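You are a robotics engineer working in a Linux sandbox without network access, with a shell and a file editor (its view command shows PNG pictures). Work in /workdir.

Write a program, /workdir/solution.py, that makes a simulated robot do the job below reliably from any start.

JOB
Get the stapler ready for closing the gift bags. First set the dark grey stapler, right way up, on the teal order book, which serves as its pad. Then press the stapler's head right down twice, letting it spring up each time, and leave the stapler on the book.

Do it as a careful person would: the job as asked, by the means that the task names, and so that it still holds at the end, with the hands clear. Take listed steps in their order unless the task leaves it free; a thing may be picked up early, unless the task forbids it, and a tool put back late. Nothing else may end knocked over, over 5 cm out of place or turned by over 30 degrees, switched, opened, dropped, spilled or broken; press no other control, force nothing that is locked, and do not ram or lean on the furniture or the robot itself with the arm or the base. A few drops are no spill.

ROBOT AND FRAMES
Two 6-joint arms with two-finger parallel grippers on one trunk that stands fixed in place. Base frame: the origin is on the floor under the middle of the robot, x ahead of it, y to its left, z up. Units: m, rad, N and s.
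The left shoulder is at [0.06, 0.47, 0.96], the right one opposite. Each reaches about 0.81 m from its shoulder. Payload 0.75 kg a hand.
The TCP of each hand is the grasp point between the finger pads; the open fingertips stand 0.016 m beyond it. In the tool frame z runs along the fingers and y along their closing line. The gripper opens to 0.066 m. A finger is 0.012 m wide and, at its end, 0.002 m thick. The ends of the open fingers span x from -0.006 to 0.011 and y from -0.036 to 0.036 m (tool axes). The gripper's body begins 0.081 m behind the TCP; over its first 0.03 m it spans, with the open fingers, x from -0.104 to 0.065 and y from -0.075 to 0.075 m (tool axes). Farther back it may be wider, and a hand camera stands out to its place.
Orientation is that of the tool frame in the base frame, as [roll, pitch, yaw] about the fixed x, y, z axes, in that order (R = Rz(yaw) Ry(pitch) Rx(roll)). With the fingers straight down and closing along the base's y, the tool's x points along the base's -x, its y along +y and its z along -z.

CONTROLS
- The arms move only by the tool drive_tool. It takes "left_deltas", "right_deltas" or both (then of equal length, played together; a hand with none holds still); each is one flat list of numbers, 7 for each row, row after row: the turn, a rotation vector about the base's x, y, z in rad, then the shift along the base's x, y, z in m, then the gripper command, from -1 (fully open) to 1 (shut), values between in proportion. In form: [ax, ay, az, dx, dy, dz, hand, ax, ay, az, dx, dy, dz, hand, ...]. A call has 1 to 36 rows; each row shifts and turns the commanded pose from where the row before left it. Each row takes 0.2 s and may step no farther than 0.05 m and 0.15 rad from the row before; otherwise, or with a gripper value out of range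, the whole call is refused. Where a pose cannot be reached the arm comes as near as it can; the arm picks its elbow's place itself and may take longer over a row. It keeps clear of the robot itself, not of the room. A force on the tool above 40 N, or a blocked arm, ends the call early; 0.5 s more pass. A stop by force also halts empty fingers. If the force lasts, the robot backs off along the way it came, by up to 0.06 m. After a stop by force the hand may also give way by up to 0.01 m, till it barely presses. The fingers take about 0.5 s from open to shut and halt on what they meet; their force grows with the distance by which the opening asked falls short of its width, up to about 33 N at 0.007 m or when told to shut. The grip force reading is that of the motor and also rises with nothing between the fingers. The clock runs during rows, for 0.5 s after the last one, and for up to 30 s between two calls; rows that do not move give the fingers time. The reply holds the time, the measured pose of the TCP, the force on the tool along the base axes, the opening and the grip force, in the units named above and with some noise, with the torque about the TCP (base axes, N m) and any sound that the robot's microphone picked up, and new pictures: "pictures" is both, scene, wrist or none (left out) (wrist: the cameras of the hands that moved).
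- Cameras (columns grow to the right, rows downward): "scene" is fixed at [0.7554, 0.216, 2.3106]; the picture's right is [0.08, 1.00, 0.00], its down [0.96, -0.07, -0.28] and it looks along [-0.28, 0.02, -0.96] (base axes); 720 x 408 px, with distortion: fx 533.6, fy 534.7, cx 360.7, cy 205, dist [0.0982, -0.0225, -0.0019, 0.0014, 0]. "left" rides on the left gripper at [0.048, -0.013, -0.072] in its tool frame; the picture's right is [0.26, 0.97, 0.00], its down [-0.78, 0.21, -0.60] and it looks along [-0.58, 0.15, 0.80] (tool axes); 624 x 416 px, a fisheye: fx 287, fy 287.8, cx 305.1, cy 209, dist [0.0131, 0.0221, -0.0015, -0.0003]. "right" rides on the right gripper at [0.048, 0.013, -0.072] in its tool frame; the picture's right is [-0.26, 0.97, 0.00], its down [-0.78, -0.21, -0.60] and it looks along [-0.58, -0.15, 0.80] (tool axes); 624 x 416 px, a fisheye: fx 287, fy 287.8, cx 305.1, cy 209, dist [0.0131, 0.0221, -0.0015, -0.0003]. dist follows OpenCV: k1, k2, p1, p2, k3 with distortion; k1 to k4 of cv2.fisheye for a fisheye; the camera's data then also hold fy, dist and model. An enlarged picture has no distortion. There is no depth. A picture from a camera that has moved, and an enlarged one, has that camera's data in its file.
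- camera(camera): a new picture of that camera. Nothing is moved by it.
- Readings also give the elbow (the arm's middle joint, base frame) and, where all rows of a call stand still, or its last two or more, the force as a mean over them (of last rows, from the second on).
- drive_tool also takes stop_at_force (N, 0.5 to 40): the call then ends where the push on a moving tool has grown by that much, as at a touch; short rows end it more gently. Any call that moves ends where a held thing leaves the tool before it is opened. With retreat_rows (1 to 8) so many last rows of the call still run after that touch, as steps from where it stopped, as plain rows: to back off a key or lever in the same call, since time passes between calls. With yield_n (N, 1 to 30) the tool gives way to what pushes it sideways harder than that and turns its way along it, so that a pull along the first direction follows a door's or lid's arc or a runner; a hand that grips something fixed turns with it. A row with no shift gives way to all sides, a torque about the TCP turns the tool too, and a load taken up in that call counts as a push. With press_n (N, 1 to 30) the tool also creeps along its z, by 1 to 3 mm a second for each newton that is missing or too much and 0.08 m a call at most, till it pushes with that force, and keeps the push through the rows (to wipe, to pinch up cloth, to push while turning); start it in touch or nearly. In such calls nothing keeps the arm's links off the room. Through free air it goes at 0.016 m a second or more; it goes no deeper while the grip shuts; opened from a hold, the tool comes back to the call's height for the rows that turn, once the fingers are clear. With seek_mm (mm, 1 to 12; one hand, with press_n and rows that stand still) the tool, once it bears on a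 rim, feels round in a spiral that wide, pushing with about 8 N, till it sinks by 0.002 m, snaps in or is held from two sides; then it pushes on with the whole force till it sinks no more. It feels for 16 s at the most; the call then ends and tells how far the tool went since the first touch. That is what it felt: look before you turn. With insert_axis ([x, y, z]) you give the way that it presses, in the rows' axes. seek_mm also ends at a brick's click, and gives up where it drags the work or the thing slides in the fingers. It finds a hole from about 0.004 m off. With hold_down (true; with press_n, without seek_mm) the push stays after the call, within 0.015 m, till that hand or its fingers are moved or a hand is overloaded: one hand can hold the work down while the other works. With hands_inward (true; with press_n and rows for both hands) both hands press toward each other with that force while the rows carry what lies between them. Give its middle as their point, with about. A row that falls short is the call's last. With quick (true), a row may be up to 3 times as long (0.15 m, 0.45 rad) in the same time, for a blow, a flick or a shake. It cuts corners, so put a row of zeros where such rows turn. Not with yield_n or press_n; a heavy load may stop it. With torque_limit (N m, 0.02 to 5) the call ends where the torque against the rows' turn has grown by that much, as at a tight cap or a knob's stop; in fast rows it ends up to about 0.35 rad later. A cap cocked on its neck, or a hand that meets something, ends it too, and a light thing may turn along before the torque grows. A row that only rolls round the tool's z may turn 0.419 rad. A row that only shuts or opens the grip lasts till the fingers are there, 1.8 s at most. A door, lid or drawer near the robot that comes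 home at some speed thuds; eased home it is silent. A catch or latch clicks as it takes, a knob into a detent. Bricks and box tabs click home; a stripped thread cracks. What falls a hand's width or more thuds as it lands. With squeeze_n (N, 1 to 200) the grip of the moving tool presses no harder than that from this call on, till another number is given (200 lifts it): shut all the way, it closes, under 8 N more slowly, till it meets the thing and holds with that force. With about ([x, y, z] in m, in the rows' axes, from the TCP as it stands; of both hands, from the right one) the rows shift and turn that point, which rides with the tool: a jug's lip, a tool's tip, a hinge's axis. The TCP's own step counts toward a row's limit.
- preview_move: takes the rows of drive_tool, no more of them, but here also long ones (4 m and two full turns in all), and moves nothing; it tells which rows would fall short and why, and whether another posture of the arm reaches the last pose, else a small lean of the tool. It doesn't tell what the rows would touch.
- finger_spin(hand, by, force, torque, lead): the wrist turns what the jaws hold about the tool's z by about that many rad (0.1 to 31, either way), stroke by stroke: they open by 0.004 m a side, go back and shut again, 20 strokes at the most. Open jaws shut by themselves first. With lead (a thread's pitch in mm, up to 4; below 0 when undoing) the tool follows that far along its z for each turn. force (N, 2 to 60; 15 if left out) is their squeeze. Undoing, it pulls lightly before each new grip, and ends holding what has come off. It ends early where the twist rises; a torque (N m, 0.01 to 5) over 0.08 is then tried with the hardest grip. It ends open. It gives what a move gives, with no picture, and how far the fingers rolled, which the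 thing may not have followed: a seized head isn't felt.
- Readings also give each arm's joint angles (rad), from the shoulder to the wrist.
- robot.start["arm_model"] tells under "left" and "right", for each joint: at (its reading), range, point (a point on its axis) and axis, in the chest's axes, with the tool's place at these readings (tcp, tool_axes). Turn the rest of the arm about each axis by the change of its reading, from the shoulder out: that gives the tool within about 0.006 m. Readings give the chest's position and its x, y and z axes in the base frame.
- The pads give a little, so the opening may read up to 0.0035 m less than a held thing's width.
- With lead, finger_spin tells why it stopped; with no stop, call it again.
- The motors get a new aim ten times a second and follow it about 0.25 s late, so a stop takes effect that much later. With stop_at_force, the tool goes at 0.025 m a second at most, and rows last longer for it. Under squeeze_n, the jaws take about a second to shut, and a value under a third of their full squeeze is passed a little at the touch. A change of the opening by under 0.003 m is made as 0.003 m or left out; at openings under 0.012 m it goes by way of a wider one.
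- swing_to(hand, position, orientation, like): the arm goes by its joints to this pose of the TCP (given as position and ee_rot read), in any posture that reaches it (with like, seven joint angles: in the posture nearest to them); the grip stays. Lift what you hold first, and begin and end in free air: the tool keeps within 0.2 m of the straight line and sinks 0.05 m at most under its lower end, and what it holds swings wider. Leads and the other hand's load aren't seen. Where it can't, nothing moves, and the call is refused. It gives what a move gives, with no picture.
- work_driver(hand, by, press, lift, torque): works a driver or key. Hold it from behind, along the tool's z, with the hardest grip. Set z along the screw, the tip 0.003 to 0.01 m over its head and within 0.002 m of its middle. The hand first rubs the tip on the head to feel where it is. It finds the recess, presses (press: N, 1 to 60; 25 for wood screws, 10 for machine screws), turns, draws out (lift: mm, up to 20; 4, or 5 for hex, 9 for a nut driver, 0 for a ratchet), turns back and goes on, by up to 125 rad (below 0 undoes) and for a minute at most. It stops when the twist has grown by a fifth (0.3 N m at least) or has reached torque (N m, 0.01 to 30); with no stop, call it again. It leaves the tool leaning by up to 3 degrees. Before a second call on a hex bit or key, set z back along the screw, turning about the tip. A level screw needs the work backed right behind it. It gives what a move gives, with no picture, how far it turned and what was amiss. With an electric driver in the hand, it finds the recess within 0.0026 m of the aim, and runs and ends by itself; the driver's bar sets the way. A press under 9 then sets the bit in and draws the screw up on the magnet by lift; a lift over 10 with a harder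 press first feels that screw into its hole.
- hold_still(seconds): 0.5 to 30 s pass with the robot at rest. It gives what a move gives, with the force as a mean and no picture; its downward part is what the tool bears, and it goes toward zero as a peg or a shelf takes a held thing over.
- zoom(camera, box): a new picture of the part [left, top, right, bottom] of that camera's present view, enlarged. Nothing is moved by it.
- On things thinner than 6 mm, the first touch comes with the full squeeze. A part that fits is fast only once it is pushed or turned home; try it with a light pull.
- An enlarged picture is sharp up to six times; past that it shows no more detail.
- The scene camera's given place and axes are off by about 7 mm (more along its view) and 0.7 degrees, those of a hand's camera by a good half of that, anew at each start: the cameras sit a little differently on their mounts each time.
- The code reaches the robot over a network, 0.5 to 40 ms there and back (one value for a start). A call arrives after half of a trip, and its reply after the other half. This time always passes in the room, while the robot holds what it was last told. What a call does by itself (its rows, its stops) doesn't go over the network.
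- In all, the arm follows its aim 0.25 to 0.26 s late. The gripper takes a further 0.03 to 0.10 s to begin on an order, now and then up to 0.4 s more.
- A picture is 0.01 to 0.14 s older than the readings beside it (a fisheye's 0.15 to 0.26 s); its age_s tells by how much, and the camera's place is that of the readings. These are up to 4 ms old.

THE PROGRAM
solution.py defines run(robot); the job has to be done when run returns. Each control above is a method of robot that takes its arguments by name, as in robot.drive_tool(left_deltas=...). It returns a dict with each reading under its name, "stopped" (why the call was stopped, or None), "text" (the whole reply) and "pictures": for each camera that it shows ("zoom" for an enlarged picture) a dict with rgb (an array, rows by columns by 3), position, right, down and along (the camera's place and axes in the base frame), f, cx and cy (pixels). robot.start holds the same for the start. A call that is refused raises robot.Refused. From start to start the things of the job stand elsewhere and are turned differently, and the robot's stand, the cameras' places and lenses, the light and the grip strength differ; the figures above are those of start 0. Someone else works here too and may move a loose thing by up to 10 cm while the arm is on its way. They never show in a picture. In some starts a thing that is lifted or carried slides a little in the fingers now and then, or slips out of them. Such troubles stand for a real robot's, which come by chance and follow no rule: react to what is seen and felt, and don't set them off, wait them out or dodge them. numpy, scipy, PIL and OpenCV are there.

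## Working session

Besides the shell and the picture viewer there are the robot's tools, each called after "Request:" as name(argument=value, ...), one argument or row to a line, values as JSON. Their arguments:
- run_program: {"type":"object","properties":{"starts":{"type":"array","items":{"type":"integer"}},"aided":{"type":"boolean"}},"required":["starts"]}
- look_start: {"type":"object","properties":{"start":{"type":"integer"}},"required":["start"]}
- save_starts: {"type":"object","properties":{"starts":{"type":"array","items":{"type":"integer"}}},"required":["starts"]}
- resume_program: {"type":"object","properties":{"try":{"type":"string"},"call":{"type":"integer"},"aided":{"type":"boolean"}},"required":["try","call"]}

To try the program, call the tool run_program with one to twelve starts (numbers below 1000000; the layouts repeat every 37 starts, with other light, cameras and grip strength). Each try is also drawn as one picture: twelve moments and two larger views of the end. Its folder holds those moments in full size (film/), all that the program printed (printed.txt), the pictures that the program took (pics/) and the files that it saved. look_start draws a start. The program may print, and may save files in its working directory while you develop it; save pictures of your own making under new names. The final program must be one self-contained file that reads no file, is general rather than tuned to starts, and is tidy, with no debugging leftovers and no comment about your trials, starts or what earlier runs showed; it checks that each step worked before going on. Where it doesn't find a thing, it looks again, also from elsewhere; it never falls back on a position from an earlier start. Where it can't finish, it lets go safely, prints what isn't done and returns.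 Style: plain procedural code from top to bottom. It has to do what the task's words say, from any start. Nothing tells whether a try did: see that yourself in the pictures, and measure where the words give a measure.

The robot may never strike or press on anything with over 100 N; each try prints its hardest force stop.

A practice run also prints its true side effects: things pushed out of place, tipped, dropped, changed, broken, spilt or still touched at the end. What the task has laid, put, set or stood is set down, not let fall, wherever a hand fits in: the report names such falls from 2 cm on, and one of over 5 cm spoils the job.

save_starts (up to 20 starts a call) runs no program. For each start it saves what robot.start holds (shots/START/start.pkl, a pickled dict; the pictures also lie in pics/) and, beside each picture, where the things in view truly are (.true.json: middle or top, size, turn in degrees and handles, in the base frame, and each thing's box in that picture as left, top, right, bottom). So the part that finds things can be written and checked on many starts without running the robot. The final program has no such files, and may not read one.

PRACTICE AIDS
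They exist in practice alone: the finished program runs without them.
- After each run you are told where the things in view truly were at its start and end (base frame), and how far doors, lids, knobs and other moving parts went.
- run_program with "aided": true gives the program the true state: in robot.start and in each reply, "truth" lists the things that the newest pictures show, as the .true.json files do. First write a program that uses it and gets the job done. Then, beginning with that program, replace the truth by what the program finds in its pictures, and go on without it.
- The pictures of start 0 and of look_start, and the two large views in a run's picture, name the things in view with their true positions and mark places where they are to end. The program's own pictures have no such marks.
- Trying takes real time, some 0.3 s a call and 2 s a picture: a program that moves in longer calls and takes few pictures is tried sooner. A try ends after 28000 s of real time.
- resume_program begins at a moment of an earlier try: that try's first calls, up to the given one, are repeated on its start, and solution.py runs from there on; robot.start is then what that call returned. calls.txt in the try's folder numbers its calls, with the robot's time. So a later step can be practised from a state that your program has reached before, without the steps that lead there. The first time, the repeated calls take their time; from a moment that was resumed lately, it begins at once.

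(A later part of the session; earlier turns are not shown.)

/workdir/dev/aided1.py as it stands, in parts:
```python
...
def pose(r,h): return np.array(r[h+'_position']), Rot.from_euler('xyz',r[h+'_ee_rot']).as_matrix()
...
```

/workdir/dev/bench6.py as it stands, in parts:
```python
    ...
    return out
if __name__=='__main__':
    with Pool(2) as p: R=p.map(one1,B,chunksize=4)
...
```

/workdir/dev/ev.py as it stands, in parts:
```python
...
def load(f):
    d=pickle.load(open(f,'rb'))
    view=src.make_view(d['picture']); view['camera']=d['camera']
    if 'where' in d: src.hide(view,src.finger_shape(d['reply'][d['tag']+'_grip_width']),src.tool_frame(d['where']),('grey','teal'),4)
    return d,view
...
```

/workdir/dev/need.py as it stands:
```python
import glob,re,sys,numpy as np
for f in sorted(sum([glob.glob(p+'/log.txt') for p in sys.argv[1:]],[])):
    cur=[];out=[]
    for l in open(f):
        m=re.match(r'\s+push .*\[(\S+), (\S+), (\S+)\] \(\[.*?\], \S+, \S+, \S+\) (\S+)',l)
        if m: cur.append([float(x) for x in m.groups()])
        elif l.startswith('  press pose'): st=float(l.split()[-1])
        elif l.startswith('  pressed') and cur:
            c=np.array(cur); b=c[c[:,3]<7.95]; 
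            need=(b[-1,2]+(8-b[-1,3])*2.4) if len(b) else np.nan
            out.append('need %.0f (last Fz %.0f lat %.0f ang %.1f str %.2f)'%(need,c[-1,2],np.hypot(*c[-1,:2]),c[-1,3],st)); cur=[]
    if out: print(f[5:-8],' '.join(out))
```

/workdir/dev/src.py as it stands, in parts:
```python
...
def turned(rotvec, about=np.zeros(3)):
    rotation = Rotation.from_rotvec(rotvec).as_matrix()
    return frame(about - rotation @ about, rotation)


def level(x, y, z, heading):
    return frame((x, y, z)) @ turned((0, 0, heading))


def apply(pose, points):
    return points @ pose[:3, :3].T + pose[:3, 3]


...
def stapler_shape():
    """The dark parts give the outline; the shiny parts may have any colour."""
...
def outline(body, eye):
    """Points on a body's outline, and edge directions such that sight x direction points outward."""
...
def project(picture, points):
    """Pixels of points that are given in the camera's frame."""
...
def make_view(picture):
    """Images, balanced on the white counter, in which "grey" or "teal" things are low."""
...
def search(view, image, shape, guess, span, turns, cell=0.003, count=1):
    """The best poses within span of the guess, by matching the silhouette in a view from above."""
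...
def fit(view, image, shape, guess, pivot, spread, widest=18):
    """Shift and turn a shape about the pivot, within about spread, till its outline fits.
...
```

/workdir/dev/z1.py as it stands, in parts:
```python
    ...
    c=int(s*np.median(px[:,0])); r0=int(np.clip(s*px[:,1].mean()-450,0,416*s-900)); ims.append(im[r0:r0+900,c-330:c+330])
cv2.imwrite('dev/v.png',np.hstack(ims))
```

```bash
cd /workdir; sed -n 420,950p dev/src.py
```

```text
            return
        error = aim - reading(rig, hand)
        if np.abs(error[:3]).max() < tolerance and np.abs(error[3:]).max() < 0.03:
            return


def set_grip(rig, hand, grip):
    rig["grip"][hand] = grip
    drive(rig, hand, rig["command"][hand], pause=4)


def back_off(rig, hand):
    """Draw the hand back along its fingers and up, clear of everything on the counter."""
    q = where(rig, hand)
    if q[2] < COUNTER + 0.11:
        q[:3] += np.array([0, 0, 0.015]) - 0.05 * finger_axis(q)
        settle(rig, hand, q, tolerance=0.008, tries=3, limit=EASY_STRETCH + 0.01)
        q[2] = max(q[2], COUNTER + 0.13)
        travel(rig, hand, pulled_in(rig, hand, q, EASY_STRETCH))


def park(rig, hand):
    """Put the open hand beside the work, where it hides nothing from the scene camera."""
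    back_off(rig, hand)
    rig["grip"][hand], rig["bias"][hand] = OPEN, np.zeros(6)
    x, y, _ = rig["shoulder"][hand]
    spot = np.array([x + 0.21, y + np.sign(y) * 0.04, COUNTER + 0.21, 0, 0, 0])
    if np.abs(reading(rig, hand) - spot).max() > 0.04:
        travel(rig, hand, spot)


# ---------------------------------------------------------------- looking

def find_mount(rig, hand, picture):
    """Measure where the hand camera sits from the open fingertips that it sees."""
    view = make_view(picture)
    tool = tool_frame(reading(rig, hand))
    fingers = finger_shape(rig["reply"][hand + "_grip_width"])
    spread = np.array([0.005, 0.005, 0.005, 0.001, 0.001, 0.001])
    seen = fit(view, "grey", fingers, tool, tool[:3, 3], spread, 30)
    if seen.share > rig["mount_share"][hand]:
        rig["mount"][hand] = np.linalg.inv(seen.pose if seen.share > 0.6 else tool) @ view["camera"]
        rig["mount_share"][hand] = seen.share


def hand_view(rig, hand):
    """A new picture from the hand camera, placed at the hand's true pose, without the fingers."""
    rig["reply"] = rig["robot"].hold_still(seconds=0.5)
    reply = rig["robot"].camera(camera=hand)
    picture = reply["pictures"][hand]
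    if rig["grip"][hand] == OPEN and rig["mount_share"][hand] < 0.9:
        find_mount(rig, hand, picture)
    view, tool = make_view(picture), tool_frame(where(rig, hand))
    view["camera"] = tool @ rig["mount"][hand]
    hide(view, finger_shape(rig["reply"][hand + "_grip_width"]), tool, ("grey", "teal"), 4)
    dbg_keep(rig, hand, reply, view)  #DBG
    return view


def locate(view, image, shape, guess, pivot, spread, span):
    """Search within span of the guess, also a little higher and lower, and take the best fit."""
    turns = np.radians([-8, -4, 0, 4, 8])
    rough = search(view, image, shape, guess, span, turns, 0.002)[0]
    starts = [search(view, image, shape, frame((0, 0, rise * spread[2])) @ rough, 0.03, turns / 2, 0.002)[0]
              for rise in (0, -1.2, 1.2)]
    return min((fit(view, image, shape, start, pivot, spread) for start in starts), key=lambda seen: seen.misfit)


def correct_hand(rig, hand, thing, seen):
    """Given where a thing is and where the hand camera saw it, say where the hand truly is."""
    believed = where(rig, hand)
    true = tool_vector(thing @ np.linalg.inv(seen) @ tool_frame(believed), believed[3])
    rig["bias"][hand] += true - believed


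def first_sight(rig, hand, stapler):
    """Find the stapler from the hand, with either end as its nose. Returns its pose, or None."""
    view, spread = hand_view(rig, hand), np.array([0.02, 0.02, 0.012, 0.06, 0.06, 0.08])
    ways = [stapler, stapler @ turned((0, 0, np.pi))]
    fits = [locate(view, "grey", stapler_shape(), way, where(rig, hand)[:3], spread, 0.045) for way in ways]
    # A standing stapler looks tilted only by the few degrees that the hand's readings are off.
    doubts = [seen.misfit + 3.3 * max(np.arccos(min(seen.pose[2, 2], 1)) - 0.14, 0) for seen in fits]
    best = int(doubts[1] < doubts[0] - 0.05)
    dbg_fit(rig, "first", ways[best], fits[best], stapler_shape(), doubts[1 - best] - doubts[best])  #DBG
    if fits[best].misfit > 1.1 or fits[best].count < 100:
        return None
    correct_hand(rig, hand, ways[best], fits[best].pose)
    return ways[best]


def still_there(rig, hand, view, stapler):
    """Whether the stapler is seen where it is expected; a clear sight refines the hand's pose."""
    spread = np.array([0.004, 0.004, 0.003, 0.015, 0.015, 0.03])
    seen = fit(view, "grey", stapler_shape(), stapler, where(rig, hand)[:3], spread)
    dbg_fit(rig, "again", stapler, seen, stapler_shape())  #DBG
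    shift = np.linalg.norm(seen.pose[:3, 3] - stapler[:3, 3])
    # Edges before a dark background go unconfirmed, so less is asked of a fit that stays in place.
    if seen.share < (0.35 if shift < 0.004 else 0.55) or seen.count < 30 or shift > 0.015:
        return False
    if seen.share > 0.7:
        correct_hand(rig, hand, stapler, seen.pose)
    return True


def close_view(rig, view, point):
    """An enlarged scene picture round a point."""
    picture = view["picture"]
    local = apply(np.linalg.inv(view["camera"]), point)
    centre, half = project(picture, local), 0.125 * picture["f"] / local[2]
    size = np.array(picture["rgb"].shape[1::-1])
    corner = np.clip(centre - half, 0, size - 2 * half)
    reply = rig["robot"].zoom(camera="scene", box=[int(x) for x in (*corner, *(corner + 2 * half))])
    zoomed = make_view(reply["pictures"]["zoom"])
    dbg_keep(rig, "zoom", reply, zoomed)  #DBG
    return zoomed


def find_thing(rig, view, image, shape, height, ends):
    """The level pose of a thing on the counter, or None. A hand camera is trusted only close by."""
    by_hand = view["picture"].get("model") == "fisheye"
    middle, span = (apply(view["camera"], np.array([0, 0, 0.15])), 0.18) if by_hand else ((0.5, 0), 0.42)
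    spread, turns = np.array([0.02, 0.02, 0.006, 0.02, 0.02, 0.1]), np.radians(np.arange(0, 180, 10))
    found, best = None, 0.8 if by_hand else 0.66
    for rough in search(view, image, shape, level(*middle[:2], height, 0), span, turns, 0.004, 3):
        near = view if by_hand else close_view(rig, view, rough[:3, 3])
        fits = [locate(near, image, shape, rough @ turned((0, 0, end)), rough[:3, 3], spread, 0.025)
                for end in ends]
        seen = min(fits, key=lambda result: result.misfit)
        dbg_fit(rig, "scene " + image, rough, seen, shape, max(f.misfit for f in fits) - seen.misfit)  #DBG
        if seen.share > best and seen.count > 130:
            found, best = level(*seen.pose[:2, 3], height, heading_of(seen.pose)), seen.share
        if best > 0.9:
            break
    return found


def book_margin(book, points):
    """How far inside the book's edges all the points lie; negative if some stick out."""
    return (BOOK_HALF - np.abs(apply(np.linalg.inv(book), points)[..., :2])).min()


def look_from(rig, hand, x, y):
    """A view from the hand camera, held high over a point of the counter."""
    q = np.array([x, y, COUNTER + 0.17, 0, 0, 0])
    q[3] = bearing(rig, hand, q)
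    travel(rig, hand, tilted_to_reach(rig, hand, q, np.arange(0, 0.7, 0.05), 0.0))
    view = hand_view(rig, hand)
    park(rig, hand)
    return view


def survey(rig):
    """Park both hands and find the stapler and the book: from above, failing that from the hands.

    Returns their poses, each None if it was not found, and the scene view.
    """
    for hand in HANDS:
        park(rig, hand)
    reply = rig["robot"].camera(camera="scene")
    scene = make_view(reply["pictures"]["scene"])
    dbg_keep(rig, "scene", reply, scene)  #DBG
    stapler = book = None
    for view in itertools.chain([scene], (look_from(rig, *lookout) for lookout in LOOKOUTS)):
        if DBG_NO_SCENE and view is scene: continue  #DBG
        if stapler is None:
            stapler = find_thing(rig, view, "grey", stapler_shape(), COUNTER + BOOK_THICK / 2, [0, np.pi])
        if stapler is not None:
            hide(view, stapler_shape(), stapler, ["teal"], 1)
        if book is None:
            book = find_thing(rig, view, "teal", book_shape(), COUNTER + BOOK_THICK, [0])
        if stapler is not None and book is not None:
            stapler[2, 3] = COUNTER + BOOK_THICK * (book_margin(book, stapler[:3, 3]) > 0)
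            break
    return stapler, book, scene


def free_spots(view, stapler):
    """Where (x, y, z, heading) the stapler could stand on bare counter, and how much room it has."""
    cell, centre = 0.004, np.array([0.48, 0.05, COUNTER])
    ground = floor_grid(centre, 0.32, cell)
    light = sample(view, "bare", apply(np.linalg.inv(view["camera"]), ground))
    local = np.abs(apply(np.linalg.inv(stapler), ground))
    bare = (np.nan_to_num(light) > 0.62) | ((local[..., 0] < 0.085) & (local[..., 1] < 0.04))
    bare = cv2.morphologyEx(bare.astype(np.uint8), cv2.MORPH_CLOSE, np.ones((3, 3)))
    room = cv2.distanceTransform(np.pad(bare, 1), cv2.DIST_L2, 5)[1:-1, 1:-1] * cell
    spots = np.array([(centre[0] + x, centre[1] + y, COUNTER, heading)
                      for x in np.arange(-0.2, 0.2, 0.0125) for y in np.arange(-0.2, 0.2, 0.0125)
                      for heading in np.radians(np.arange(0, 360, 15))])
    along = np.column_stack([np.cos(spots[:, 3]), np.sin(spots[:, 3])])
    spine = spots[:, None, :2] + along[:, None] * np.linspace(-0.06, 0.06, 5)[:, None]
    index = np.round((spine - ground[0, 0, :2]) / cell).astype(int)
    room = room[index[..., 0], index[..., 1]].min(axis=1)
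    return spots[room > 0.036], room[room > 0.036]


# ---------------------------------------------------------------- planning

def grasp_pose(spots, grasp):
    """Hand poses that hold the head of staplers at spots (x, y, z, heading).

    A grasp is (turn, lean, back): the hand's heading against the stapler's, its lean, and how far
    behind the stapler's middle, as the hand sees it, the fingers close.
    """
    turn, lean, back = grasp
    heading = spots[..., 3] + turn
    height = 0.034 - 0.13 * back * np.cos(turn)
    return np.stack([spots[..., 0] - back * np.cos(heading), spots[..., 1] - back * np.sin(heading),
                     spots[..., 2] + height, heading, lean + 0 * heading, 0 * heading], axis=-1)


def effort(rig, hand, spots, grasp, most_roll):
    """How awkward it is for a hand to hold the stapler in this way just over each spot."""
    q = grasp_pose(spots, grasp) + np.array([0, 0, 0.02, 0, 0, 0])
    twist = np.abs(wrap(q[..., 3] - bearing(rig, hand, q)))
    costs = []
    for roll in np.linspace(-most_roll, most_roll, 9):
        length = stretch(rig, hand, q + np.array([0, 0, 0, 0, 0, roll]))
        strain = 10 * np.maximum(length - 0.55, 0) + 120 * np.maximum(length - EASY_STRETCH, 0)
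        costs.append(4 * abs(roll) + strain)
    return np.min(costs, axis=0) + 10 * np.maximum(twist - 1.9, 0)


def plan_carry(rig, stapler, book, view):
    """The next carry as (hand, grasp, spot).

    Where no hand reaches both the stapler and the book with ease, the stapler goes first to a free
    spot on the counter from which it can be taken on.
    """
    start = np.array([*stapler[:3, 3], heading_of(stapler)])
    skews = np.array([0, -0.17, 0.17] * 2)
    goals = np.array([(*book[:3, 3], heading_of(book) + skew + np.pi * (i > 2)) for i, skew in enumerate(skews)])
    slants = [(0, 0), (10, 0), (20, 0), (28, 0), (35, 0),
              (35, 0.012), (41, 0.012), (41, 0.024), (47, 0.024), (47, 0.04)]
    ways = [(hand, (turn, np.radians(lean), back))
            for hand in HANDS for turn in (0, np.pi) for lean, back in slants]
    # Held far from its middle, the stapler may swing down between the fingers.
    hold = np.array([0.8 * lean ** 2 + 5 * max(lean - 0.6, 0) + 30 * back + 120 * max(back - 0.012, 0)
                     for _, (_, lean, back) in ways])
    pick = hold + [effort(rig, hand, start, grasp, 0.5) + 0.4 * rig["failed"].count((hand, grasp))
                   for hand, grasp in ways]
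    thumbs = np.array([apply(level(*goal), THUMB_SPOT) for goal in goals])
    far = np.min([np.linalg.norm(thumbs - rig["shoulder"][hand], axis=1) for hand in HANDS], axis=0)
    poor = 2 * np.abs(skews) + 25 * np.maximum(far - 0.56, 0)
    place = np.array([effort(rig, hand, goals, grasp, 0.0) + poor for hand, grasp in ways])
    direct = pick[:, None] + place
    way, goal = np.unravel_index(direct.argmin(), direct.shape)
    spots, room = free_spots(view, stapler)
    print("  plan direct %.2f" % direct.min(), ways[way], len(spots))  #DBG
    if len(spots):
        there = np.array([effort(rig, hand, spots, grasp, 0.0) for hand, grasp in ways])
        onward = (there + (hold + place.min(axis=1))[:, None]).min(axis=0)
        length = np.linalg.norm(spots[:, :2] - start[:2], axis=1) + 0.1 * np.abs(wrap(spots[:, 3] - start[3]))
        relay = pick[:, None] + there + onward + length + 25 * np.maximum(0.056 - room, 0) + 0.6
        print("  plan relay %.2f" % relay.min(), ways[relay.min(1).argmin()], spots[relay.min(0).argmin()])  #DBG
        if relay.min() < direct.min():
            way, spot = np.unravel_index(relay.argmin(), relay.shape)
            return *ways[way], spots[spot]
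    return *ways[way], goals[goal]


# ---------------------------------------------------------------- picking up and setting down

def holding(rig, hand):
    return 0.015 < rig["reply"][hand + "_grip_width"] < 0.045


def pick_up(rig, hand, grasp, stapler):
    """Close in on the stapler under the hand camera and grip it. Returns its pose, or None."""
    turn, lean, back = grasp
    leans = np.arange(lean, max(np.radians(39), lean + 0.05), 0.02)

    def approach(standoff, behind, above):
        q = grasp_pose(np.array([*stapler[:3, 3], heading_of(stapler)]), (turn, lean, back))
        q[3] = facing(rig, hand, q, q[3])
        q[:3] += [-behind * np.cos(q[3]), -behind * np.sin(q[3]), above]
        return tilted_to_reach(rig, hand, q, leans, 0.6, standoff, EASY_STRETCH + 0.006)

    travel(rig, hand, approach(0.085, 0.03, 0.015))
    seen = first_sight(rig, hand, stapler)
    if seen is None:
        return None
    turn += heading_of(seen) - heading_of(stapler)
    stapler = seen
    for index, stage in enumerate([(0.055, 0.012, 0.005), (0.027, 0, 0), (0, 0, 0), (0, 0, 0)]):
        settle(rig, hand, approach(*stage), tolerance=0.004 if index < 3 else 0.003, tries=3)
        if not still_there(rig, hand, hand_view(rig, hand), stapler):
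            return None
        miss = np.abs(approach(0, 0, 0) - where(rig, hand))[:3].max()
        if miss < 0.004:
            break
    print("  grasp err", np.round((where(rig, hand) - approach(0, 0, 0)) * [1e3, 1e3, 1e3, 57, 57, 57], 1), np.round(np.degrees(where(rig, hand)[3:])), "%.3f" % stretch(rig, hand, reading(rig, hand)))  #DBG
    if miss > 0.014:
        return None
    set_grip(rig, hand, SHUT)
    if not holding(rig, hand):
        set_grip(rig, hand, OPEN)
        return None
    return stapler


def see_held(rig, hand, held):
    """The stapler's pose in the tool frame as the picture shows it; the old one if it doesn't."""
    view = hand_view(rig, hand)
    tool = tool_frame(where(rig, hand))
    spread = np.array([0.003, 0.003, 0.004, 0.06, 0.06, 0.06])
    slides = np.array([0, 0.008, 0.016, 0.024])
    fits = [fit(view, "grey", stapler_shape(), frame((0, 0, -slide)) @ tool @ held, tool[:3, 3], spread, 24)
            for slide in slides]
    seen = fits[np.argmin([result.misfit for result in fits] + 8 * slides)]
    dbg_fit(rig, "held", tool @ held, seen, stapler_shape())  #DBG
    return np.linalg.inv(tool) @ seen.pose if seen.share > 0.7 and seen.count > 40 else held


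def holding_pose(rig, hand, held, goal, height):
    """The hand pose that has the held stapler level over the goal, its foot at the given height."""
    tool = frame((0, 0, height - goal[2, 3])) @ goal @ np.linalg.inv(held)
    q = tool_vector(tool, bearing(rig, hand, goal[:3, 3]))
    q[4] = np.clip(q[4], -0.3, 0.85)
    return tilted_to_reach(rig, hand, q, [], 0.2, limit=FULL_STRETCH - 0.008)


def carry(rig, hand, held, goal):
    """Lift the stapler and take it over the goal in short legs, watching how it sits in the fingers.

    Returns its last pose in the tool frame. Stops early if the stapler is lost.
    """
    arrivals, stride = 0, 0.01  # the first leg is the shortest, as the hand sags when the elbow starts to bend
    for _ in range(36):
        start, target = where(rig, hand), holding_pose(rig, hand, held, goal, COUNTER + CARRY_HEIGHT)
        legs = np.ceil(max(np.linalg.norm((target - start)[:2]) / stride, abs(target[3] - start[3]) / 0.25))
        low = COUNTER + CARRY_HEIGHT - (tool_frame(start) @ held)[2, 3]
        if low > 0.012:
            settle(rig, hand, start + np.array([0, 0, low, 0, 0, 0]), tolerance=0.006, limit=EASY_STRETCH + 0.008)
        elif legs > 1:
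            leg = start + (target - start) / legs
            leg[2] = start[2] + low
            settle(rig, hand, leg, tries=1, limit=EASY_STRETCH + 0.006)
            stride = 0.028
            if DBG_DROP and rig.get("onto") and not rig.get("dropped") and legs <= 2: rig["dropped"] = 1; set_grip(rig, hand, OPEN); set_grip(rig, hand, SHUT); print("  !! drop w", rig["reply"][hand + "_grip_width"])  #DBG
        else:
            settle(rig, hand, target, tolerance=0.005, tries=3)
            arrivals += 1
        if arrivals == 2 or not holding(rig, hand):
            break
        held = see_held(rig, hand, held)
    return held


def lower(rig, hand, target):
    """Sink at the target until the hand stops following and the stapler bears on something."""
    for _ in range(24):
        before, command = where(rig, hand), rig["command"][hand].copy()
        command[:3] += [*np.clip(0.5 * (target - before)[:2], -0.002, 0.002), -0.005]
        went = drive(rig, hand, command)
        height = where(rig, hand)[2]
        print("    lower h %.1f" % (1e3 * (height - target[2])), rig["reply"][hand + "_contact_force"])  #DBG
        near = height < target[2] + 0.01
        bears = before[2] - height < 0.0028 and force(rig, hand)[2] > (11 if near else 18)
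        if bears or (near and not went) or not holding(rig, hand):
            return


def move_stapler(rig, stapler, book, view):
    """One carry: onto the book, or to a spot from which the book can be reached."""
    hand, grasp, spot = plan_carry(rig, stapler, book, view)
    rig["onto"] = spot[2] > 0.925  #DBG
    stapler = pick_up(rig, hand, grasp, stapler)
    if stapler is None:
        print("The stapler could not be taken where it had been seen; looking again.")
        rig["failed"].append((hand, grasp))
        return
    held = np.linalg.inv(tool_frame(where(rig, hand))) @ stapler
    held[1, 3] -= apply(held, np.array([0, 0, 0.034]))[1]
    goal = level(*spot)
    held = carry(rig, hand, held, goal)
    if holding(rig, hand):
        lower(rig, hand, holding_pose(rig, hand, held, goal, goal[2, 3]))
        hand_view(rig, hand); print("  placed", dbg_truth(rig), rig["reply"][hand + "_grip_width"])  #DBG
    if not holding(rig, hand):
        print("The stapler slipped from the fingers; looking for it.")
        hand_view(rig, hand); print("  slipped", dbg_truth(rig), rig["reply"][hand + "_grip_width"])  #DBG
        return
    drive(rig, hand, rig["command"][hand] + np.array([0, 0, 0.012, 0, 0, 0]))
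    set_grip(rig, hand, OPEN)


# ---------------------------------------------------------------- pressing

def thumb_pose(rig, hand, stapler, standoff, behind, above):
    """The hand pose with the fingertips over the front of the head and the camera before the nose."""
    spot = apply(stapler, THUMB_SPOT + [behind, 0, above])
    outward = bearing(rig, hand, spot)
    heading = outward + np.clip(wrap(heading_of(stapler) + np.pi - outward), -2.4, 2.4)
    for limit in PRESS_STRETCHES:
        q = tilted_to_reach(rig, hand, np.array([*spot, heading, 0, 0]), np.arange(-0.57, 0.67, 0.03), 0.66,
                            standoff + FINGERTIP[2], limit)
        if np.hypot(q[4], q[5]) < 0.56:
            break
    q[:3] -= FINGERTIP[0] * tool_frame(q)[:3, 0]
    return q


def push_down(rig, hand, stapler):
    """Push in steps until the head yields no more, then lift clear. True if it went right down."""
    top, start = rig["command"][hand].copy(), where(rig, hand)
    touch, sunk, give, went = None, 0.0, 1.0, True
    for _ in range(30):
        before, push = where(rig, hand), np.linalg.norm(force(rig, hand))
        if not went or sunk > 0.026 or before[2] < start[2] - 0.055 or (touch is not None and push > FIRM):
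            break
        # The fingertips follow the head's arc, which runs a little towards the nose.
        drift = before[:2] - start[:2] - 0.22 * sunk * stapler[:2, 0]
        depth = np.clip((FIRM + 1 - push) / 1000, 0.002, 0.007)
        aside = np.clip(-0.6 * drift, -0.003, 0.003) * (force(rig, hand)[2] < 28)
        step = np.array([*aside, -depth, 0, 0, 0])
        went = drive(rig, hand, rig["command"][hand] + step, step=0.002 if push > 30 else 0.01)
        if went and (touch is not None or force(rig, hand)[2] > 11):
            height = where(rig, hand)[2]
            touch = height if touch is None else touch
            sunk, give = touch - height, (before[2] - height) / depth
        rig["truth"] = rig["robot"].camera(camera=hand).get("truth") if force(rig, hand)[2] > 27 and rig["truth"] is not None or force(rig, hand)[2] > 27 and "truth" in rig["robot"].start else None  #DBG
        print("    push", np.round((where(rig, hand) - start) * [1e3, 1e3, 1e3, 57, 57, 57], 1), "step", np.round(1e3 * step[:3], 1), force(rig, hand).tolist(), dbg_truth(rig))  #DBG
        if sunk > 0.012 and give < 0.1 and force(rig, hand)[2] > 30:
            break
    on_head = 0.008 < sunk <= 0.026 and before[2] >= start[2] - 0.055
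    if on_head and went and give >= 0.1:
        # The head was still yielding at the limit of a slow push: one firm stroke takes it home.
        drive(rig, hand, rig["command"][hand] - np.array([0, 0, 0.024, 0, 0, 0]))
    print("  pressed sunk %.1f give %.2f went %s touch %.1f" % (1e3 * sunk, give, went, 1e3 * (start[2] - (touch or 0))))  #DBG
    drive(rig, hand, top, step=0.012)
    drive(rig, hand, top + np.array([0, 0, 0.025, 0, 0, 0]), step=0.012)
    return on_head and (went or sunk > 0.012)


def ready_to_press(rig, hand, stapler, book):
    """Look from over the nose whether the stapler is in place, on the book, with its head up."""
    settle(rig, hand, thumb_pose(rig, hand, stapler, 0.0, 0, 0.03), tolerance=0.004, tries=5)
    set_grip(rig, hand, OPEN)
    view, spread = hand_view(rig, hand), np.array([0.015, 0.015, 0.002, 0.015, 0.015, 0.08])
    if not still_there(rig, hand, view, stapler):
        return False
    hide(view, stapler_shape(), stapler, ["teal"], 5)
    seen = locate(view, "teal", book_shape(), book, book[:3, 3], spread, 0.06)
    dbg_fit(rig, "book %.0f" % (1e3 * book_margin(seen.pose, apply(stapler, FOOT))), book, seen, book_shape())  #DBG
    return seen.share < 0.8 or seen.count < 150 or book_margin(seen.pose, apply(stapler, FOOT)) > -0.015


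def press_head(rig, stapler, book, wanted):
    """Press the head up to the wanted number of times. Returns how many presses were confirmed."""
    spot = apply(stapler, THUMB_SPOT)
    hand = min(HANDS, key=lambda h: np.linalg.norm(spot - rig["shoulder"][h]))
    for lookout in ((0.055, 0.02, 0.01), (0.065, 0.01, 0.015), (0.04, 0.005, 0.025), (0.08, 0.03, 0.01)):
        travel(rig, hand, thumb_pose(rig, hand, stapler, *lookout))
        seen = first_sight(rig, hand, stapler)
        if seen is stapler:
            break
        stapler = stapler if seen is None else seen
    else:
        print("The hand camera does not confirm where the head is; looking again.")
        return 0
    done = 0
    while ready_to_press(rig, hand, stapler, book) and done < wanted:
        set_grip(rig, hand, SHUT)
        settle(rig, hand, thumb_pose(rig, hand, stapler, 0.0, 0, 0.016), tolerance=0.002)
        print("  press pose", hand, np.round(np.degrees(where(rig, hand)[3:])), stretch(rig, hand, reading(rig, hand)))  #DBG
        if not push_down(rig, hand, stapler):
            print("The head was not felt to go right down; looking again.")
            break
        done += 1
    return done


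# ---------------------------------------------------------------- the job

def run(robot):
    start = robot.start
    rig = {"robot": robot, "reply": start,
           "shoulder": {h: np.add(start["chest position"], start["arm_model"][h]["point"][1]) for h in HANDS},
           "command": {h: np.zeros(6) for h in HANDS}, "grip": dict.fromkeys(HANDS, OPEN),
           "bias": {h: np.zeros(6) for h in HANDS}, "mount": {}, "mount_share": dict.fromkeys(HANDS, -1.0),
           "failed": []}
    for hand in HANDS:
        rig["command"][hand] = reading(rig, hand)
        find_mount(rig, hand, start["pictures"][hand])
    presses, on_book = 0, False
    for rounds_left in range(12, -1, -1):
        stapler, book, view = survey(rig)
        if stapler is None or book is None:
            print("The stapler and the book were not both found.")
            on_book = False
            continue
        margin = book_margin(book, apply(stapler, FOOT))
        on_book = margin > (0.003 if presses == 0 else -0.005)
        print("survey margin %.1f" % (1e3 * margin), dbg_truth(rig), rig["reply"]["time"])  #DBG
        if on_book and presses == 2:
            print("Done: the stapler stands on the book and its head was pressed twice.")
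            return
        if rounds_left and on_book:
            presses += press_head(rig, stapler, book, 2 - presses)
        elif rounds_left:
            move_stapler(rig, stapler, book, view)
    if not on_book:
        print("Not done: the stapler is not seen to stand on the book.")
    if presses < 2:
        print(f"Not done: the head was pressed right down {presses} of 2 times.")
#DBG_REST
def dbg_truth(rig):
    T={t['name']:t for t in rig.get('truth') or []}
    s,h,b=T.get('dark grey stapler'),T.get('stapler head'),T.get('teal order book')
    return '%s %s %s'%(s and (s['centre'],s['yaw'],s['tilt'],s['foot_top_z'][0]),h and h['now'],b and (b['centre'][:2],b['yaw'])) if T else ''
def dbg_keep(rig,tag,reply,view):
    rig['truth']=reply.get('truth'); rig['n']=rig.get('n',0)+1; rig['view']=view
    d=dict(tag=tag,picture=view['picture'],camera=view['camera'],truth=rig['truth'],reply={k:v for k,v in rig['reply'].items() if k!='pictures'})
    if tag in HANDS: d.update(where=where(rig,tag),bias=rig['bias'][tag].copy(),mount=rig['mount'][tag])
    rig['rec']=d
    pickle.dump(d,open('v%03d.pkl'%rig['n'],'wb'))
def dbg_fit(rig,tag,guess,res,shape,other=None):
    seen,share,count=res[:3]; E=np.linalg.inv(guess)@seen; view=rig['view']
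    print('  v%03d %-10s'%(rig['n'],tag),' '.join('%5.1f'%x for x in [*E[:3,3]*1000,*np.degrees(Rotation.from_matrix(E[:3,:3]).as_rotvec())]),'sh %.2f n %d'%(share,count),'' if other is None else 'o %.2f'%other,dbg_truth(rig) if tag in('held',) else '')
    rig['rec'].setdefault('fits',[]).append((tag,guess,seen,share,count)); pickle.dump(rig['rec'],open('v%03d.pkl'%rig['n'],'wb'))
def dbg_move(rig,hand):
    r=rig['reply']; extra=[l for l in r['text'].split('\n') if not l.startswith(('left_','right_','chest','time','stops so far')) and 'joints allow' not in l]
    if extra or r['stopped']: print('  !!',r['time'],extra,r['stopped'])
    open('moves.txt','a').write('%s %s cmd %s err %s F %s w %s str %.3f\n'%(r['time'],hand,np.round(rig['command'][hand],3),np.round((reading(rig,hand)-rig['command'][hand])*[1e3,1e3,1e3,57,57,57],1),r[hand+'_contact_force'],r[hand+'_grip_width'],stretch(rig,hand,reading(rig,hand))))
_print=print
def print(*a):
    open('log.txt','a').write(' '.join(map(str,a))+'\n')
    if not str(a[0]).startswith((' ','survey')): _print(*a)
```

```bash
cd /workdir; cat dev/t6.py; ls runs/026_start1000; ls runs/026_start1000/pics | tail -80 | head -100; cat runs/026_start1000/printed.txt
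```

```text
import sys,json,numpy as np,cv2,builtins,time
sys.path.insert(0,'dev')
from src import *
print=builtins.print
def pic(p):
    d=json.load(open(p+'.json')); d['rgb']=cv2.imread(p+'.png')[:,:,::-1].copy(); return d
p='runs/026_start1000/pics/'
for sc in (132,172):
    view=make_view(pic(p+'%d_scene'%sc)); shape=stapler_shape()
    spread, turns = np.array([0.02, 0.02, 0.006, 0.02, 0.02, 0.1]), np.radians(np.arange(0, 180, 10))
    for k,rough in enumerate(search(view,'grey',shape,level(0.5,0,0.9245,0),0.42,turns,0.004,3)):
        near=make_view(pic(p+'%d_zoom'%(sc+1+k))); print(sc,k,np.round(rough[:3,3],3),round(np.degrees(heading_of(rough))))
        for end in (0,np.pi):
            for roll in (0,-0.2,0.2,-0.4,0.4):
                t=time.time(); r=locate(near,'grey',shape,rough@turned((0,0,end))@turned((roll,0,0)),rough[:3,3],spread,0.025)
                print('   end %.0f roll %.1f: sh %.2f n %d mis %.2f'%(end,roll,r.share,r.count,r.misfit),np.round(r.pose[:3,3],3),np.round(Rotation.from_matrix(r.pose[:3,:3]).as_euler('ZYX',degrees=True)),'%.1fs'%(time.time()-t))
calls.txt
film
film.png
pics
printed.txt
solution.py
205_zoom.json
205_zoom.png
206_zoom.json
206_zoom.png
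209_right.json
209_right.png
212_scene.json
212_scene.png
213_zoom.json
213_zoom.png
214_zoom.json
214_zoom.png
215_zoom.json
215_zoom.png
216_zoom.json
216_zoom.png
219_right.json
219_right.png
224_left.json
224_left.png
229_right.json
229_right.png
231_scene.json
231_scene.png
232_zoom.json
232_zoom.png
233_zoom.json
233_zoom.png
234_zoom.json
234_zoom.png
235_zoom.json
235_zoom.png
238_right.json
238_right.png
243_left.json
243_left.png
247_right.json
247_right.png
250_scene.json
250_scene.png
251_zoom.json
251_zoom.png
252_zoom.json
252_zoom.png
253_zoom.json
253_zoom.png
254_zoom.json
254_zoom.png
257_right.json
257_right.png
259_scene.json
259_scene.png
260_zoom.json
260_zoom.png
261_zoom.json
261_zoom.png
262_zoom.json
262_zoom.png
263_zoom.json
263_zoom.png
266_right.json
266_right.png
271_left.json
271_left.png
275_right.json
275_right.png
278_scene.json
278_scene.png
279_zoom.json
279_zoom.png
280_zoom.json
280_zoom.png
281_zoom.json
281_zoom.png
282_zoom.json
282_zoom.png
285_right.json
285_right.png
290_left.json
290_left.png
The stapler slipped from the fingers; looking for it.
The stapler could not be taken where it had been seen; looking again.
The stapler could not be taken where it had been seen; looking again.
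The stapler could not be taken where it had been seen; looking again.
The stapler could not be taken where it had been seen; looking again.
The stapler could not be taken where it had been seen; looking again.
The stapler could not be taken where it had been seen; looking again.
The stapler could not be taken where it had been seen; looking again.
The stapler could not be taken where it had been seen; looking again.
The stapler could not be taken where it had been seen; looking again.
The stapler could not be taken where it had been seen; looking again.
Not done: the stapler is not seen to stand on the book.
Not done: the head was pressed right down 0 of 2 times.
```

```bash
cd /workdir; cat > dev/t7.py <<'E'
import sys,json,numpy as np,cv2,builtins,time
sys.path.insert(0,'dev')
from src import *
print=builtins.print
def pic(p):
    d=json.load(open(p+'.json')); d['rgb']=cv2.imread(p+'.png')[:,:,::-1].copy(); return d
def draw(view,shape,pose,col,img,k=1):
    tc=np.linalg.inv(view['camera'])@pose; eye=np.linalg.inv(tc)[:3,3]
    for b in shape['dark']:
        pts=outline(b,eye)[0]
        for u,v in project(view['picture'],apply(tc,pts)): cv2.circle(img,(int(u*k),int(v*k)),1,col,-1)
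if __name__=='__main__':
    p='runs/026_start1000/pics/'; shape=stapler_shape(); ims=[]
    for sc in (132,172):
        near=make_view(pic(p+'%d_zoom'%(sc+1)))
        img=near['picture']['rgb'][:,:,::-1].copy(); raw=img.copy()
        spread=np.array([0.02, 0.02, 0.006, 0.02, 0.02, 0.1])
        best=None
        for h in (-140,40):
          for roll in (-0.35,0,0.35):
            for dx in (-0.01,0,0.01):
              for dy in (-0.01,0,0.01):
                g=level(0.435+dx,0.013+dy,0.926,np.radians(h))@turned((roll,0,0))
                r=fit(near,'grey',shape,g,g[:3,3],spread)
                if best is None or r.misfit<best.misfit: best=r
        print(best.share,best.count,best.misfit,best.pose[:3,3],Rotation.from_matrix(best.pose[:3,:3]).as_euler('ZYX',degrees=True))
        draw(near,shape,best.pose,(0,0,255),img)
        g=np.nan_to_num(near['grey']); g=np.repeat(np.clip(g*255,0,255).astype(np.uint8)[:,:,None],3,2)
        ims.append(np.hstack([raw,img,g]))
    cv2.imwrite('dev/v.png',np.vstack(ims))
E
python3 dev/t7.py; python3 -c "
import cv2; print(cv2.imread('/workdir/dev/v.png').shape)"; ls runs/026_start1000/pics | grep png | sed -n 1,80p | tr '\n' ' '
```

```text
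0.925764192139738 212 0.6950228930185667 [0.44045223 0.02530571 0.92523874] [-140.79403613    0.92194575   14.51604608]
0.9301310043668122 213 0.6937763493085666 [0.44045511 0.02529583 0.92537288] [-140.78904094    0.86775653   14.48110069]
(822, 2160, 3)
000_left.png 000_right.png 000_scene.png 004_scene.png 005_zoom.png 006_zoom.png 010_left.png 015_left.png 018_left.png 021_left.png 027_left.png 031_left.png 034_left.png 037_left.png 041_left.png 044_left.png 048_left.png 051_left.png 055_left.png 058_left.png 062_left.png 065_left.png 089_scene.png 090_zoom.png 091_zoom.png 095_right.png 098_right.png 102_right.png 105_right.png 111_right.png 114_right.png 118_right.png 121_right.png 125_right.png 132_scene.png 133_zoom.png 134_zoom.png 135_zoom.png 136_zoom.png 140_right.png 145_left.png 150_right.png 152_scene.png 153_zoom.png 154_zoom.png 155_zoom.png 156_zoom.png 160_right.png 165_left.png 170_right.png 172_scene.png 173_zoom.png 174_zoom.png 175_zoom.png 176_zoom.png 179_right.png 182_scene.png 183_zoom.png 184_zoom.png 185_zoom.png 186_zoom.png 189_right.png 192_scene.png 193_zoom.png 194_zoom.png 195_zoom.png 196_zoom.png 199_right.png 202_scene.png 203_zoom.png 204_zoom.png 205_zoom.png 206_zoom.png 209_right.png 212_scene.png 213_zoom.png 214_zoom.png 215_zoom.png 216_zoom.png 219_right.png 
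```

View /workdir/dev/v.png

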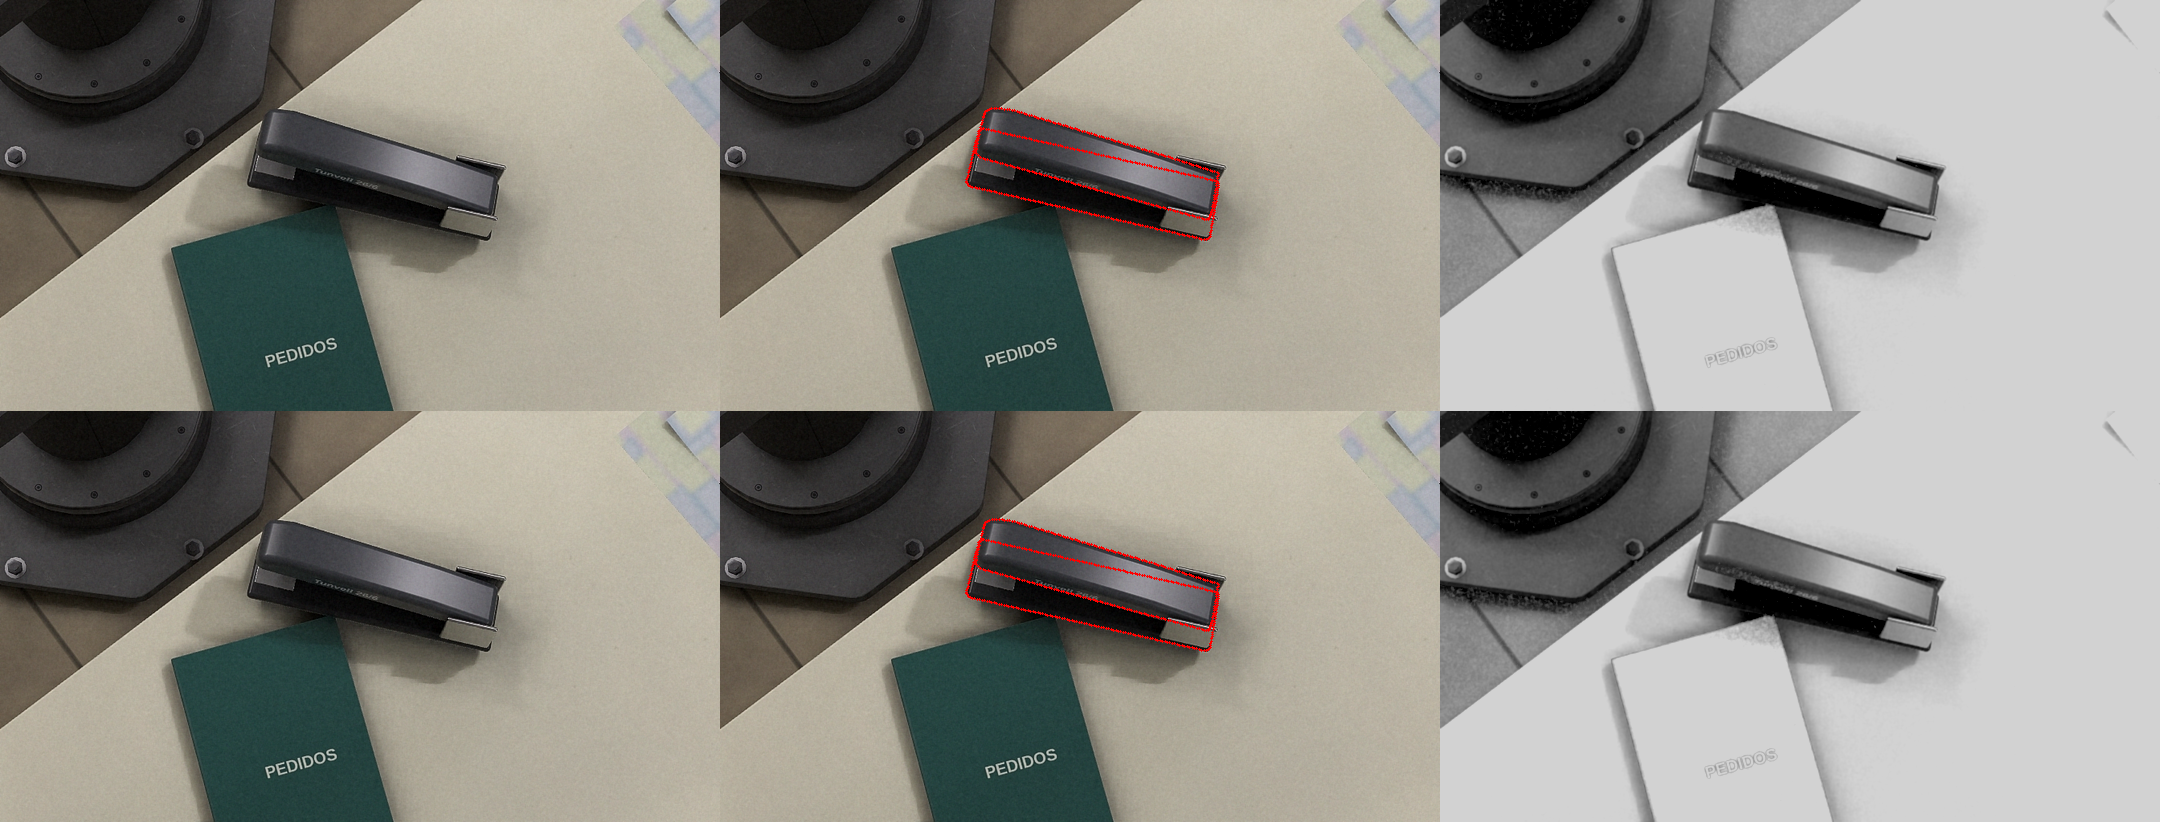

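```bash
cd /workdir; cat > dev/t8.py <<'E'
import sys; sys.path.insert(0,'dev')
from t7 import *
p='runs/026_start1000/pics/'; shape=stapler_shape(); ims=[]
view=make_view(pic(p+'132_scene')); near=make_view(pic(p+'133_zoom'))
spread, turns = np.array([0.02, 0.02, 0.006, 0.02, 0.02, 0.1]), np.radians(np.arange(0, 180, 10))
rough=search(view,'grey',shape,level(0.5,0,0.9245,0),0.42,turns,0.004,3)[0]
def s(P): return np.round(P[:3,3],3),np.round(Rotation.from_matrix(P[:3,:3]).as_euler('ZYX',degrees=True))
print(s(rough))
for end in (0,np.pi):
  row=[]
  for roll in (0,-0.25,0.25):
    g=rough@turned((0,0,end))@turned((roll,0,0))
    r=search(near,'grey',shape,g,0.025,np.radians([-8,-4,0,4,8]),0.002)[0]
    f=fit(near,'grey',shape,r,rough[:3,3],spread)
    print(end,roll,s(r),s(f.pose),f.share,f.misfit)
    img=near['picture']['rgb'][:,:,::-1].copy(); draw(near,shape,r,(0,255,255),img); draw(near,shape,f.pose,(0,0,255),img); row.append(img[40:320,130:600])
  ims.append(np.hstack(row))
cv2.imwrite('dev/v.png',np.vstack(ims))
E
python3 dev/t8.py
```

```text
(array([0.448, 0.012, 0.924]), array([40.,  0.,  0.]))
0 0 (array([0.448, 0.014, 0.924]), array([36.,  0.,  0.])) (array([0.447, 0.015, 0.92 ]), array([34., -1., -0.])) 0.43162393162393164 1.957469164562133
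0 -0.25 (array([0.452, 0.008, 0.924]), array([ 32.,  -2., -14.])) (array([0.452, 0.007, 0.925]), array([ 31.,  -2., -14.])) 0.49583333333333335 1.7972903681949766
0 0.25 (array([0.448, 0.016, 0.924]), array([36.,  1., 14.])) (array([0.447, 0.016, 0.922]), array([35., -1., 15.])) 0.5129310344827587 1.8712184666917124
3.141592653589793 0 (array([0.448, 0.016, 0.924]), array([-144.,    0.,    0.])) (array([0.449, 0.015, 0.929]), array([-142.,   -0.,    0.])) 0.44594594594594594 1.8663910562682584
3.141592653589793 -0.25 (array([0.448, 0.016, 0.924]), array([-144.,   -1.,  -14.])) (array([0.448, 0.015, 0.93 ]), array([-144.,   -1.,  -15.])) 0.5409090909090909 1.7674184537177453
3.141592653589793 0.25 (array([0.45 , 0.012, 0.924]), array([-148.,    2.,   14.])) (array([0.455, 0.007, 0.932]), array([-143.,    2.,   16.])) 0.36637931034482757 2.2395221093990227
```

View /workdir/dev/v.png

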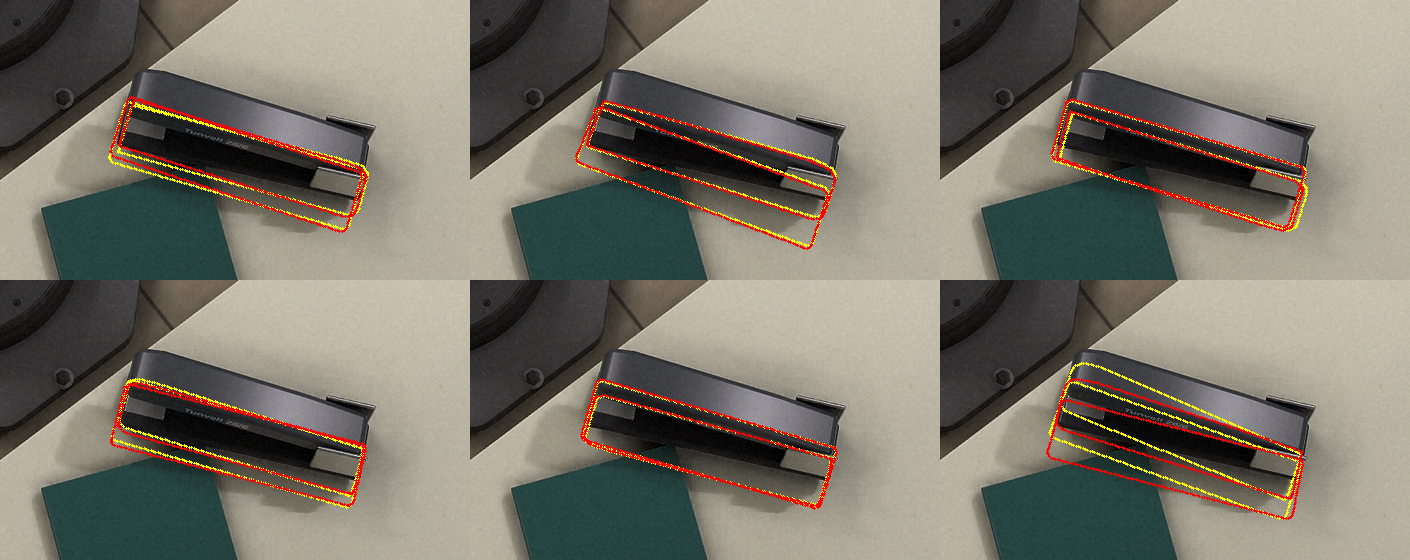

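```bash
cd /workdir; python3 - <<'E'
import glob,re,numpy as np
for key in ('scene grey','scene teal'):
    v=[]
    for f in sorted(glob.glob('runs/02[0-5]_*/log.txt')):
        for l in open(f):
            if key in l:
                m=re.search(r'sh ([\d.]+) n (\d+)',l); v.append((float(m[1]),int(m[2]),f.split('/')[1],l.split()[0]))
    s=np.array([x[0] for x in v]); print(key,len(s),np.histogram(s,[0,.5,.6,.66,.7,.75,.8,.85,.9,.95,1.01])[0])
    print([x for x in v if 0.66<x[0]<0.9][:40])
v=[]
for f in sorted(glob.glob('runs/02[3-5]_*/log.txt')):
    for l in open(f):
        if ' first ' in l:
            w=l.split(); v.append([float(x) for x in w[2:8]]+[float(w[9])])
v=np.array(v); t=np.hypot(v[:,3],v[:,4]); print(len(v),np.percentile(t,[50,90,99,100]),np.percentile(np.abs(v[:,3]),[50,90,99,100]),np.percentile(v[:,6],[0,1,5,10,50]))
E
cat dev/chk.sh; cat dev/b6r.py | head -30; sed -n 1,60p dev/bench6.py
```

```text
scene grey 343 [ 12  37   3   3   2   5   2   0   9 270]
[(0.76, 86, '020_start62', 'v041'), (0.76, 87, '020_start62', 'v051'), (0.81, 87, '020_start62', 'v061'), (0.76, 88, '020_start62', 'v071'), (0.72, 86, '020_start62', 'v081'), (0.67, 114, '020_start62', 'v081'), (0.69, 86, '020_start62', 'v091'), (0.79, 86, '020_start62', 'v111'), (0.83, 85, '020_start62', 'v121'), (0.79, 195, '023_start85', 'v052'), (0.74, 128, '023_start85', 'v054')]
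scene teal 300 [  9   0   0   0   0   9  12   0   8 262]
[(0.81, 318, '020_start62', 'v038'), (0.79, 279, '020_start62', 'v039'), (0.81, 317, '020_start62', 'v048'), (0.79, 280, '020_start62', 'v049'), (0.81, 317, '020_start62', 'v058'), (0.79, 280, '020_start62', 'v059'), (0.81, 318, '020_start62', 'v068'), (0.79, 280, '020_start62', 'v069'), (0.81, 318, '020_start62', 'v078'), (0.78, 278, '020_start62', 'v079'), (0.81, 318, '020_start62', 'v088'), (0.79, 279, '020_start62', 'v089'), (0.81, 318, '020_start62', 'v098'), (0.79, 279, '020_start62', 'v099'), (0.81, 318, '020_start62', 'v108'), (0.79, 279, '020_start62', 'v109'), (0.81, 318, '020_start62', 'v118'), (0.79, 280, '020_start62', 'v119'), (0.82, 324, '023_start77', 'v020'), (0.83, 328, '023_start77', 'v021'), (0.81, 302, '023_start77', 'v022')]
113 [3.0016662  5.67485673 8.76377653 8.77838254] [2.1  3.78 6.1  6.3 ] [0.8    0.8272 0.936  0.94   1.    ]
R=$1
python3 dev/need.py "runs/$R*"; for f in runs/$R*/log.txt; do echo -n "${f:9:8} "; grep " held " $f | sed -E 's/.*\], [-0-9.]+, ([0-9]+), (0\.[0-9]+)\).*/\2 \1/' | awk '{printf "%d/%d ", ($1-0.92)*1000+0.5, $2}'; echo; done
grep "  pressed\|!!" runs/$R*/log.txt | grep -v "give -\?0.0. went True" | cut -c10-170
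grep -B1 "could not be taken\|not confirm" runs/$R*/log.txt | grep v0 | cut -c10-150
import pickle,numpy as np,sys
B,R=pickle.load(open('dev/bench6.pkl','rb'))
def ev(pen,name):
    M=[];right=[]
    for b,(A,W) in zip(B,R):
        a=min(f[3]+pen(f[4]) for f in A); w=min(f[3]+pen(f[4]) for f in W)
        M.append(w-a); right.append(a)
    M=np.array(M); right=np.array(right); o=np.argsort(M)[:7]
    print(name,'margin pct',np.round(np.percentile(M,[0,1,5,25,50]),2),'right pct',np.round(np.percentile(right,[50,90,97,99,100]),2),'n>1.05',(right>1.05).sum())
    print('    ',' '.join('%s:%.2f/%.2f'%(B[i]['f'][5:-4].replace('start','').replace('/v','.'),M[i],right[i]) for i in o))
ev(lambda x:0.04*np.linalg.norm(x),'cur')
ev(lambda x:0.02*x@x,'q.02')
ev(lambda x:0.015*x@x,'q.015')
ev(lambda x:0.03*x@x,'q.03')
ev(lambda x:0.04*np.linalg.norm(x)+0.2*max(np.linalg.norm(x[3:5])-2.3,0),'hinge')
T=np.array([np.degrees(np.arccos(min(1,min(A,key=lambda f:f[3]+0.02*f[4]@f[4])[0][2,2]))) for A,W in R])
print(np.round(np.percentile(T,[50,90,97,99,100]),1))
for i in np.argsort(-T)[:10]: 
    f=min(R[i][0],key=lambda f:f[3]+0.02*f[4]@f[4]); print(B[i]['f'],round(T[i],1),round(f[3],2),np.round(f[4],1))
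from bench0 import *
import src
B=[b for b in pickle.load(open('dev/bench.pkl','rb')) if b['tag']=='first' and not (b['f'].startswith('runs/020_start62') and int(b['f'][-7:-4])>33)]
sh=src.stapler_shape()
def one1(r):
    d=pickle.load(open(r['f'],'rb')); v=getview(d,src); out=[]
    turns=np.radians([-8,-4,0,4,8]); sp=SP['first']
    for e in (0,np.pi):
        g=r['guess']@turned((0,0,e)); L=[]
        rough=src.search(v,'grey',sh,g,0.045,turns,0.002)[0]
        for rise in (0,-1.2,1.2):
            s=src.search(v,'grey',sh,frame((0,0,rise*sp[2]))@rough,0.03,turns/2,0.002)[0]
            f=src.fit(v,'grey',sh,s,r['pivot'],sp)
            D=f.pose@np.linalg.inv(s); rv=Rotation.from_matrix(D[:3,:3]).as_rotvec(); t=(D@np.linalg.inv(turned(rv,r['pivot'])))[:3,3]
            x=np.r_[t,rv]/sp
            L.append((f.pose,f.share,f.count,f.misfit-0.04*np.linalg.norm(x),x))
        out.append(L)
    return out
if __name__=='__main__':
    with Pool(2) as p: R=p.map(one1,B,chunksize=4)
    pickle.dump((B,R),open('dev/bench6.pkl','wb'))
```

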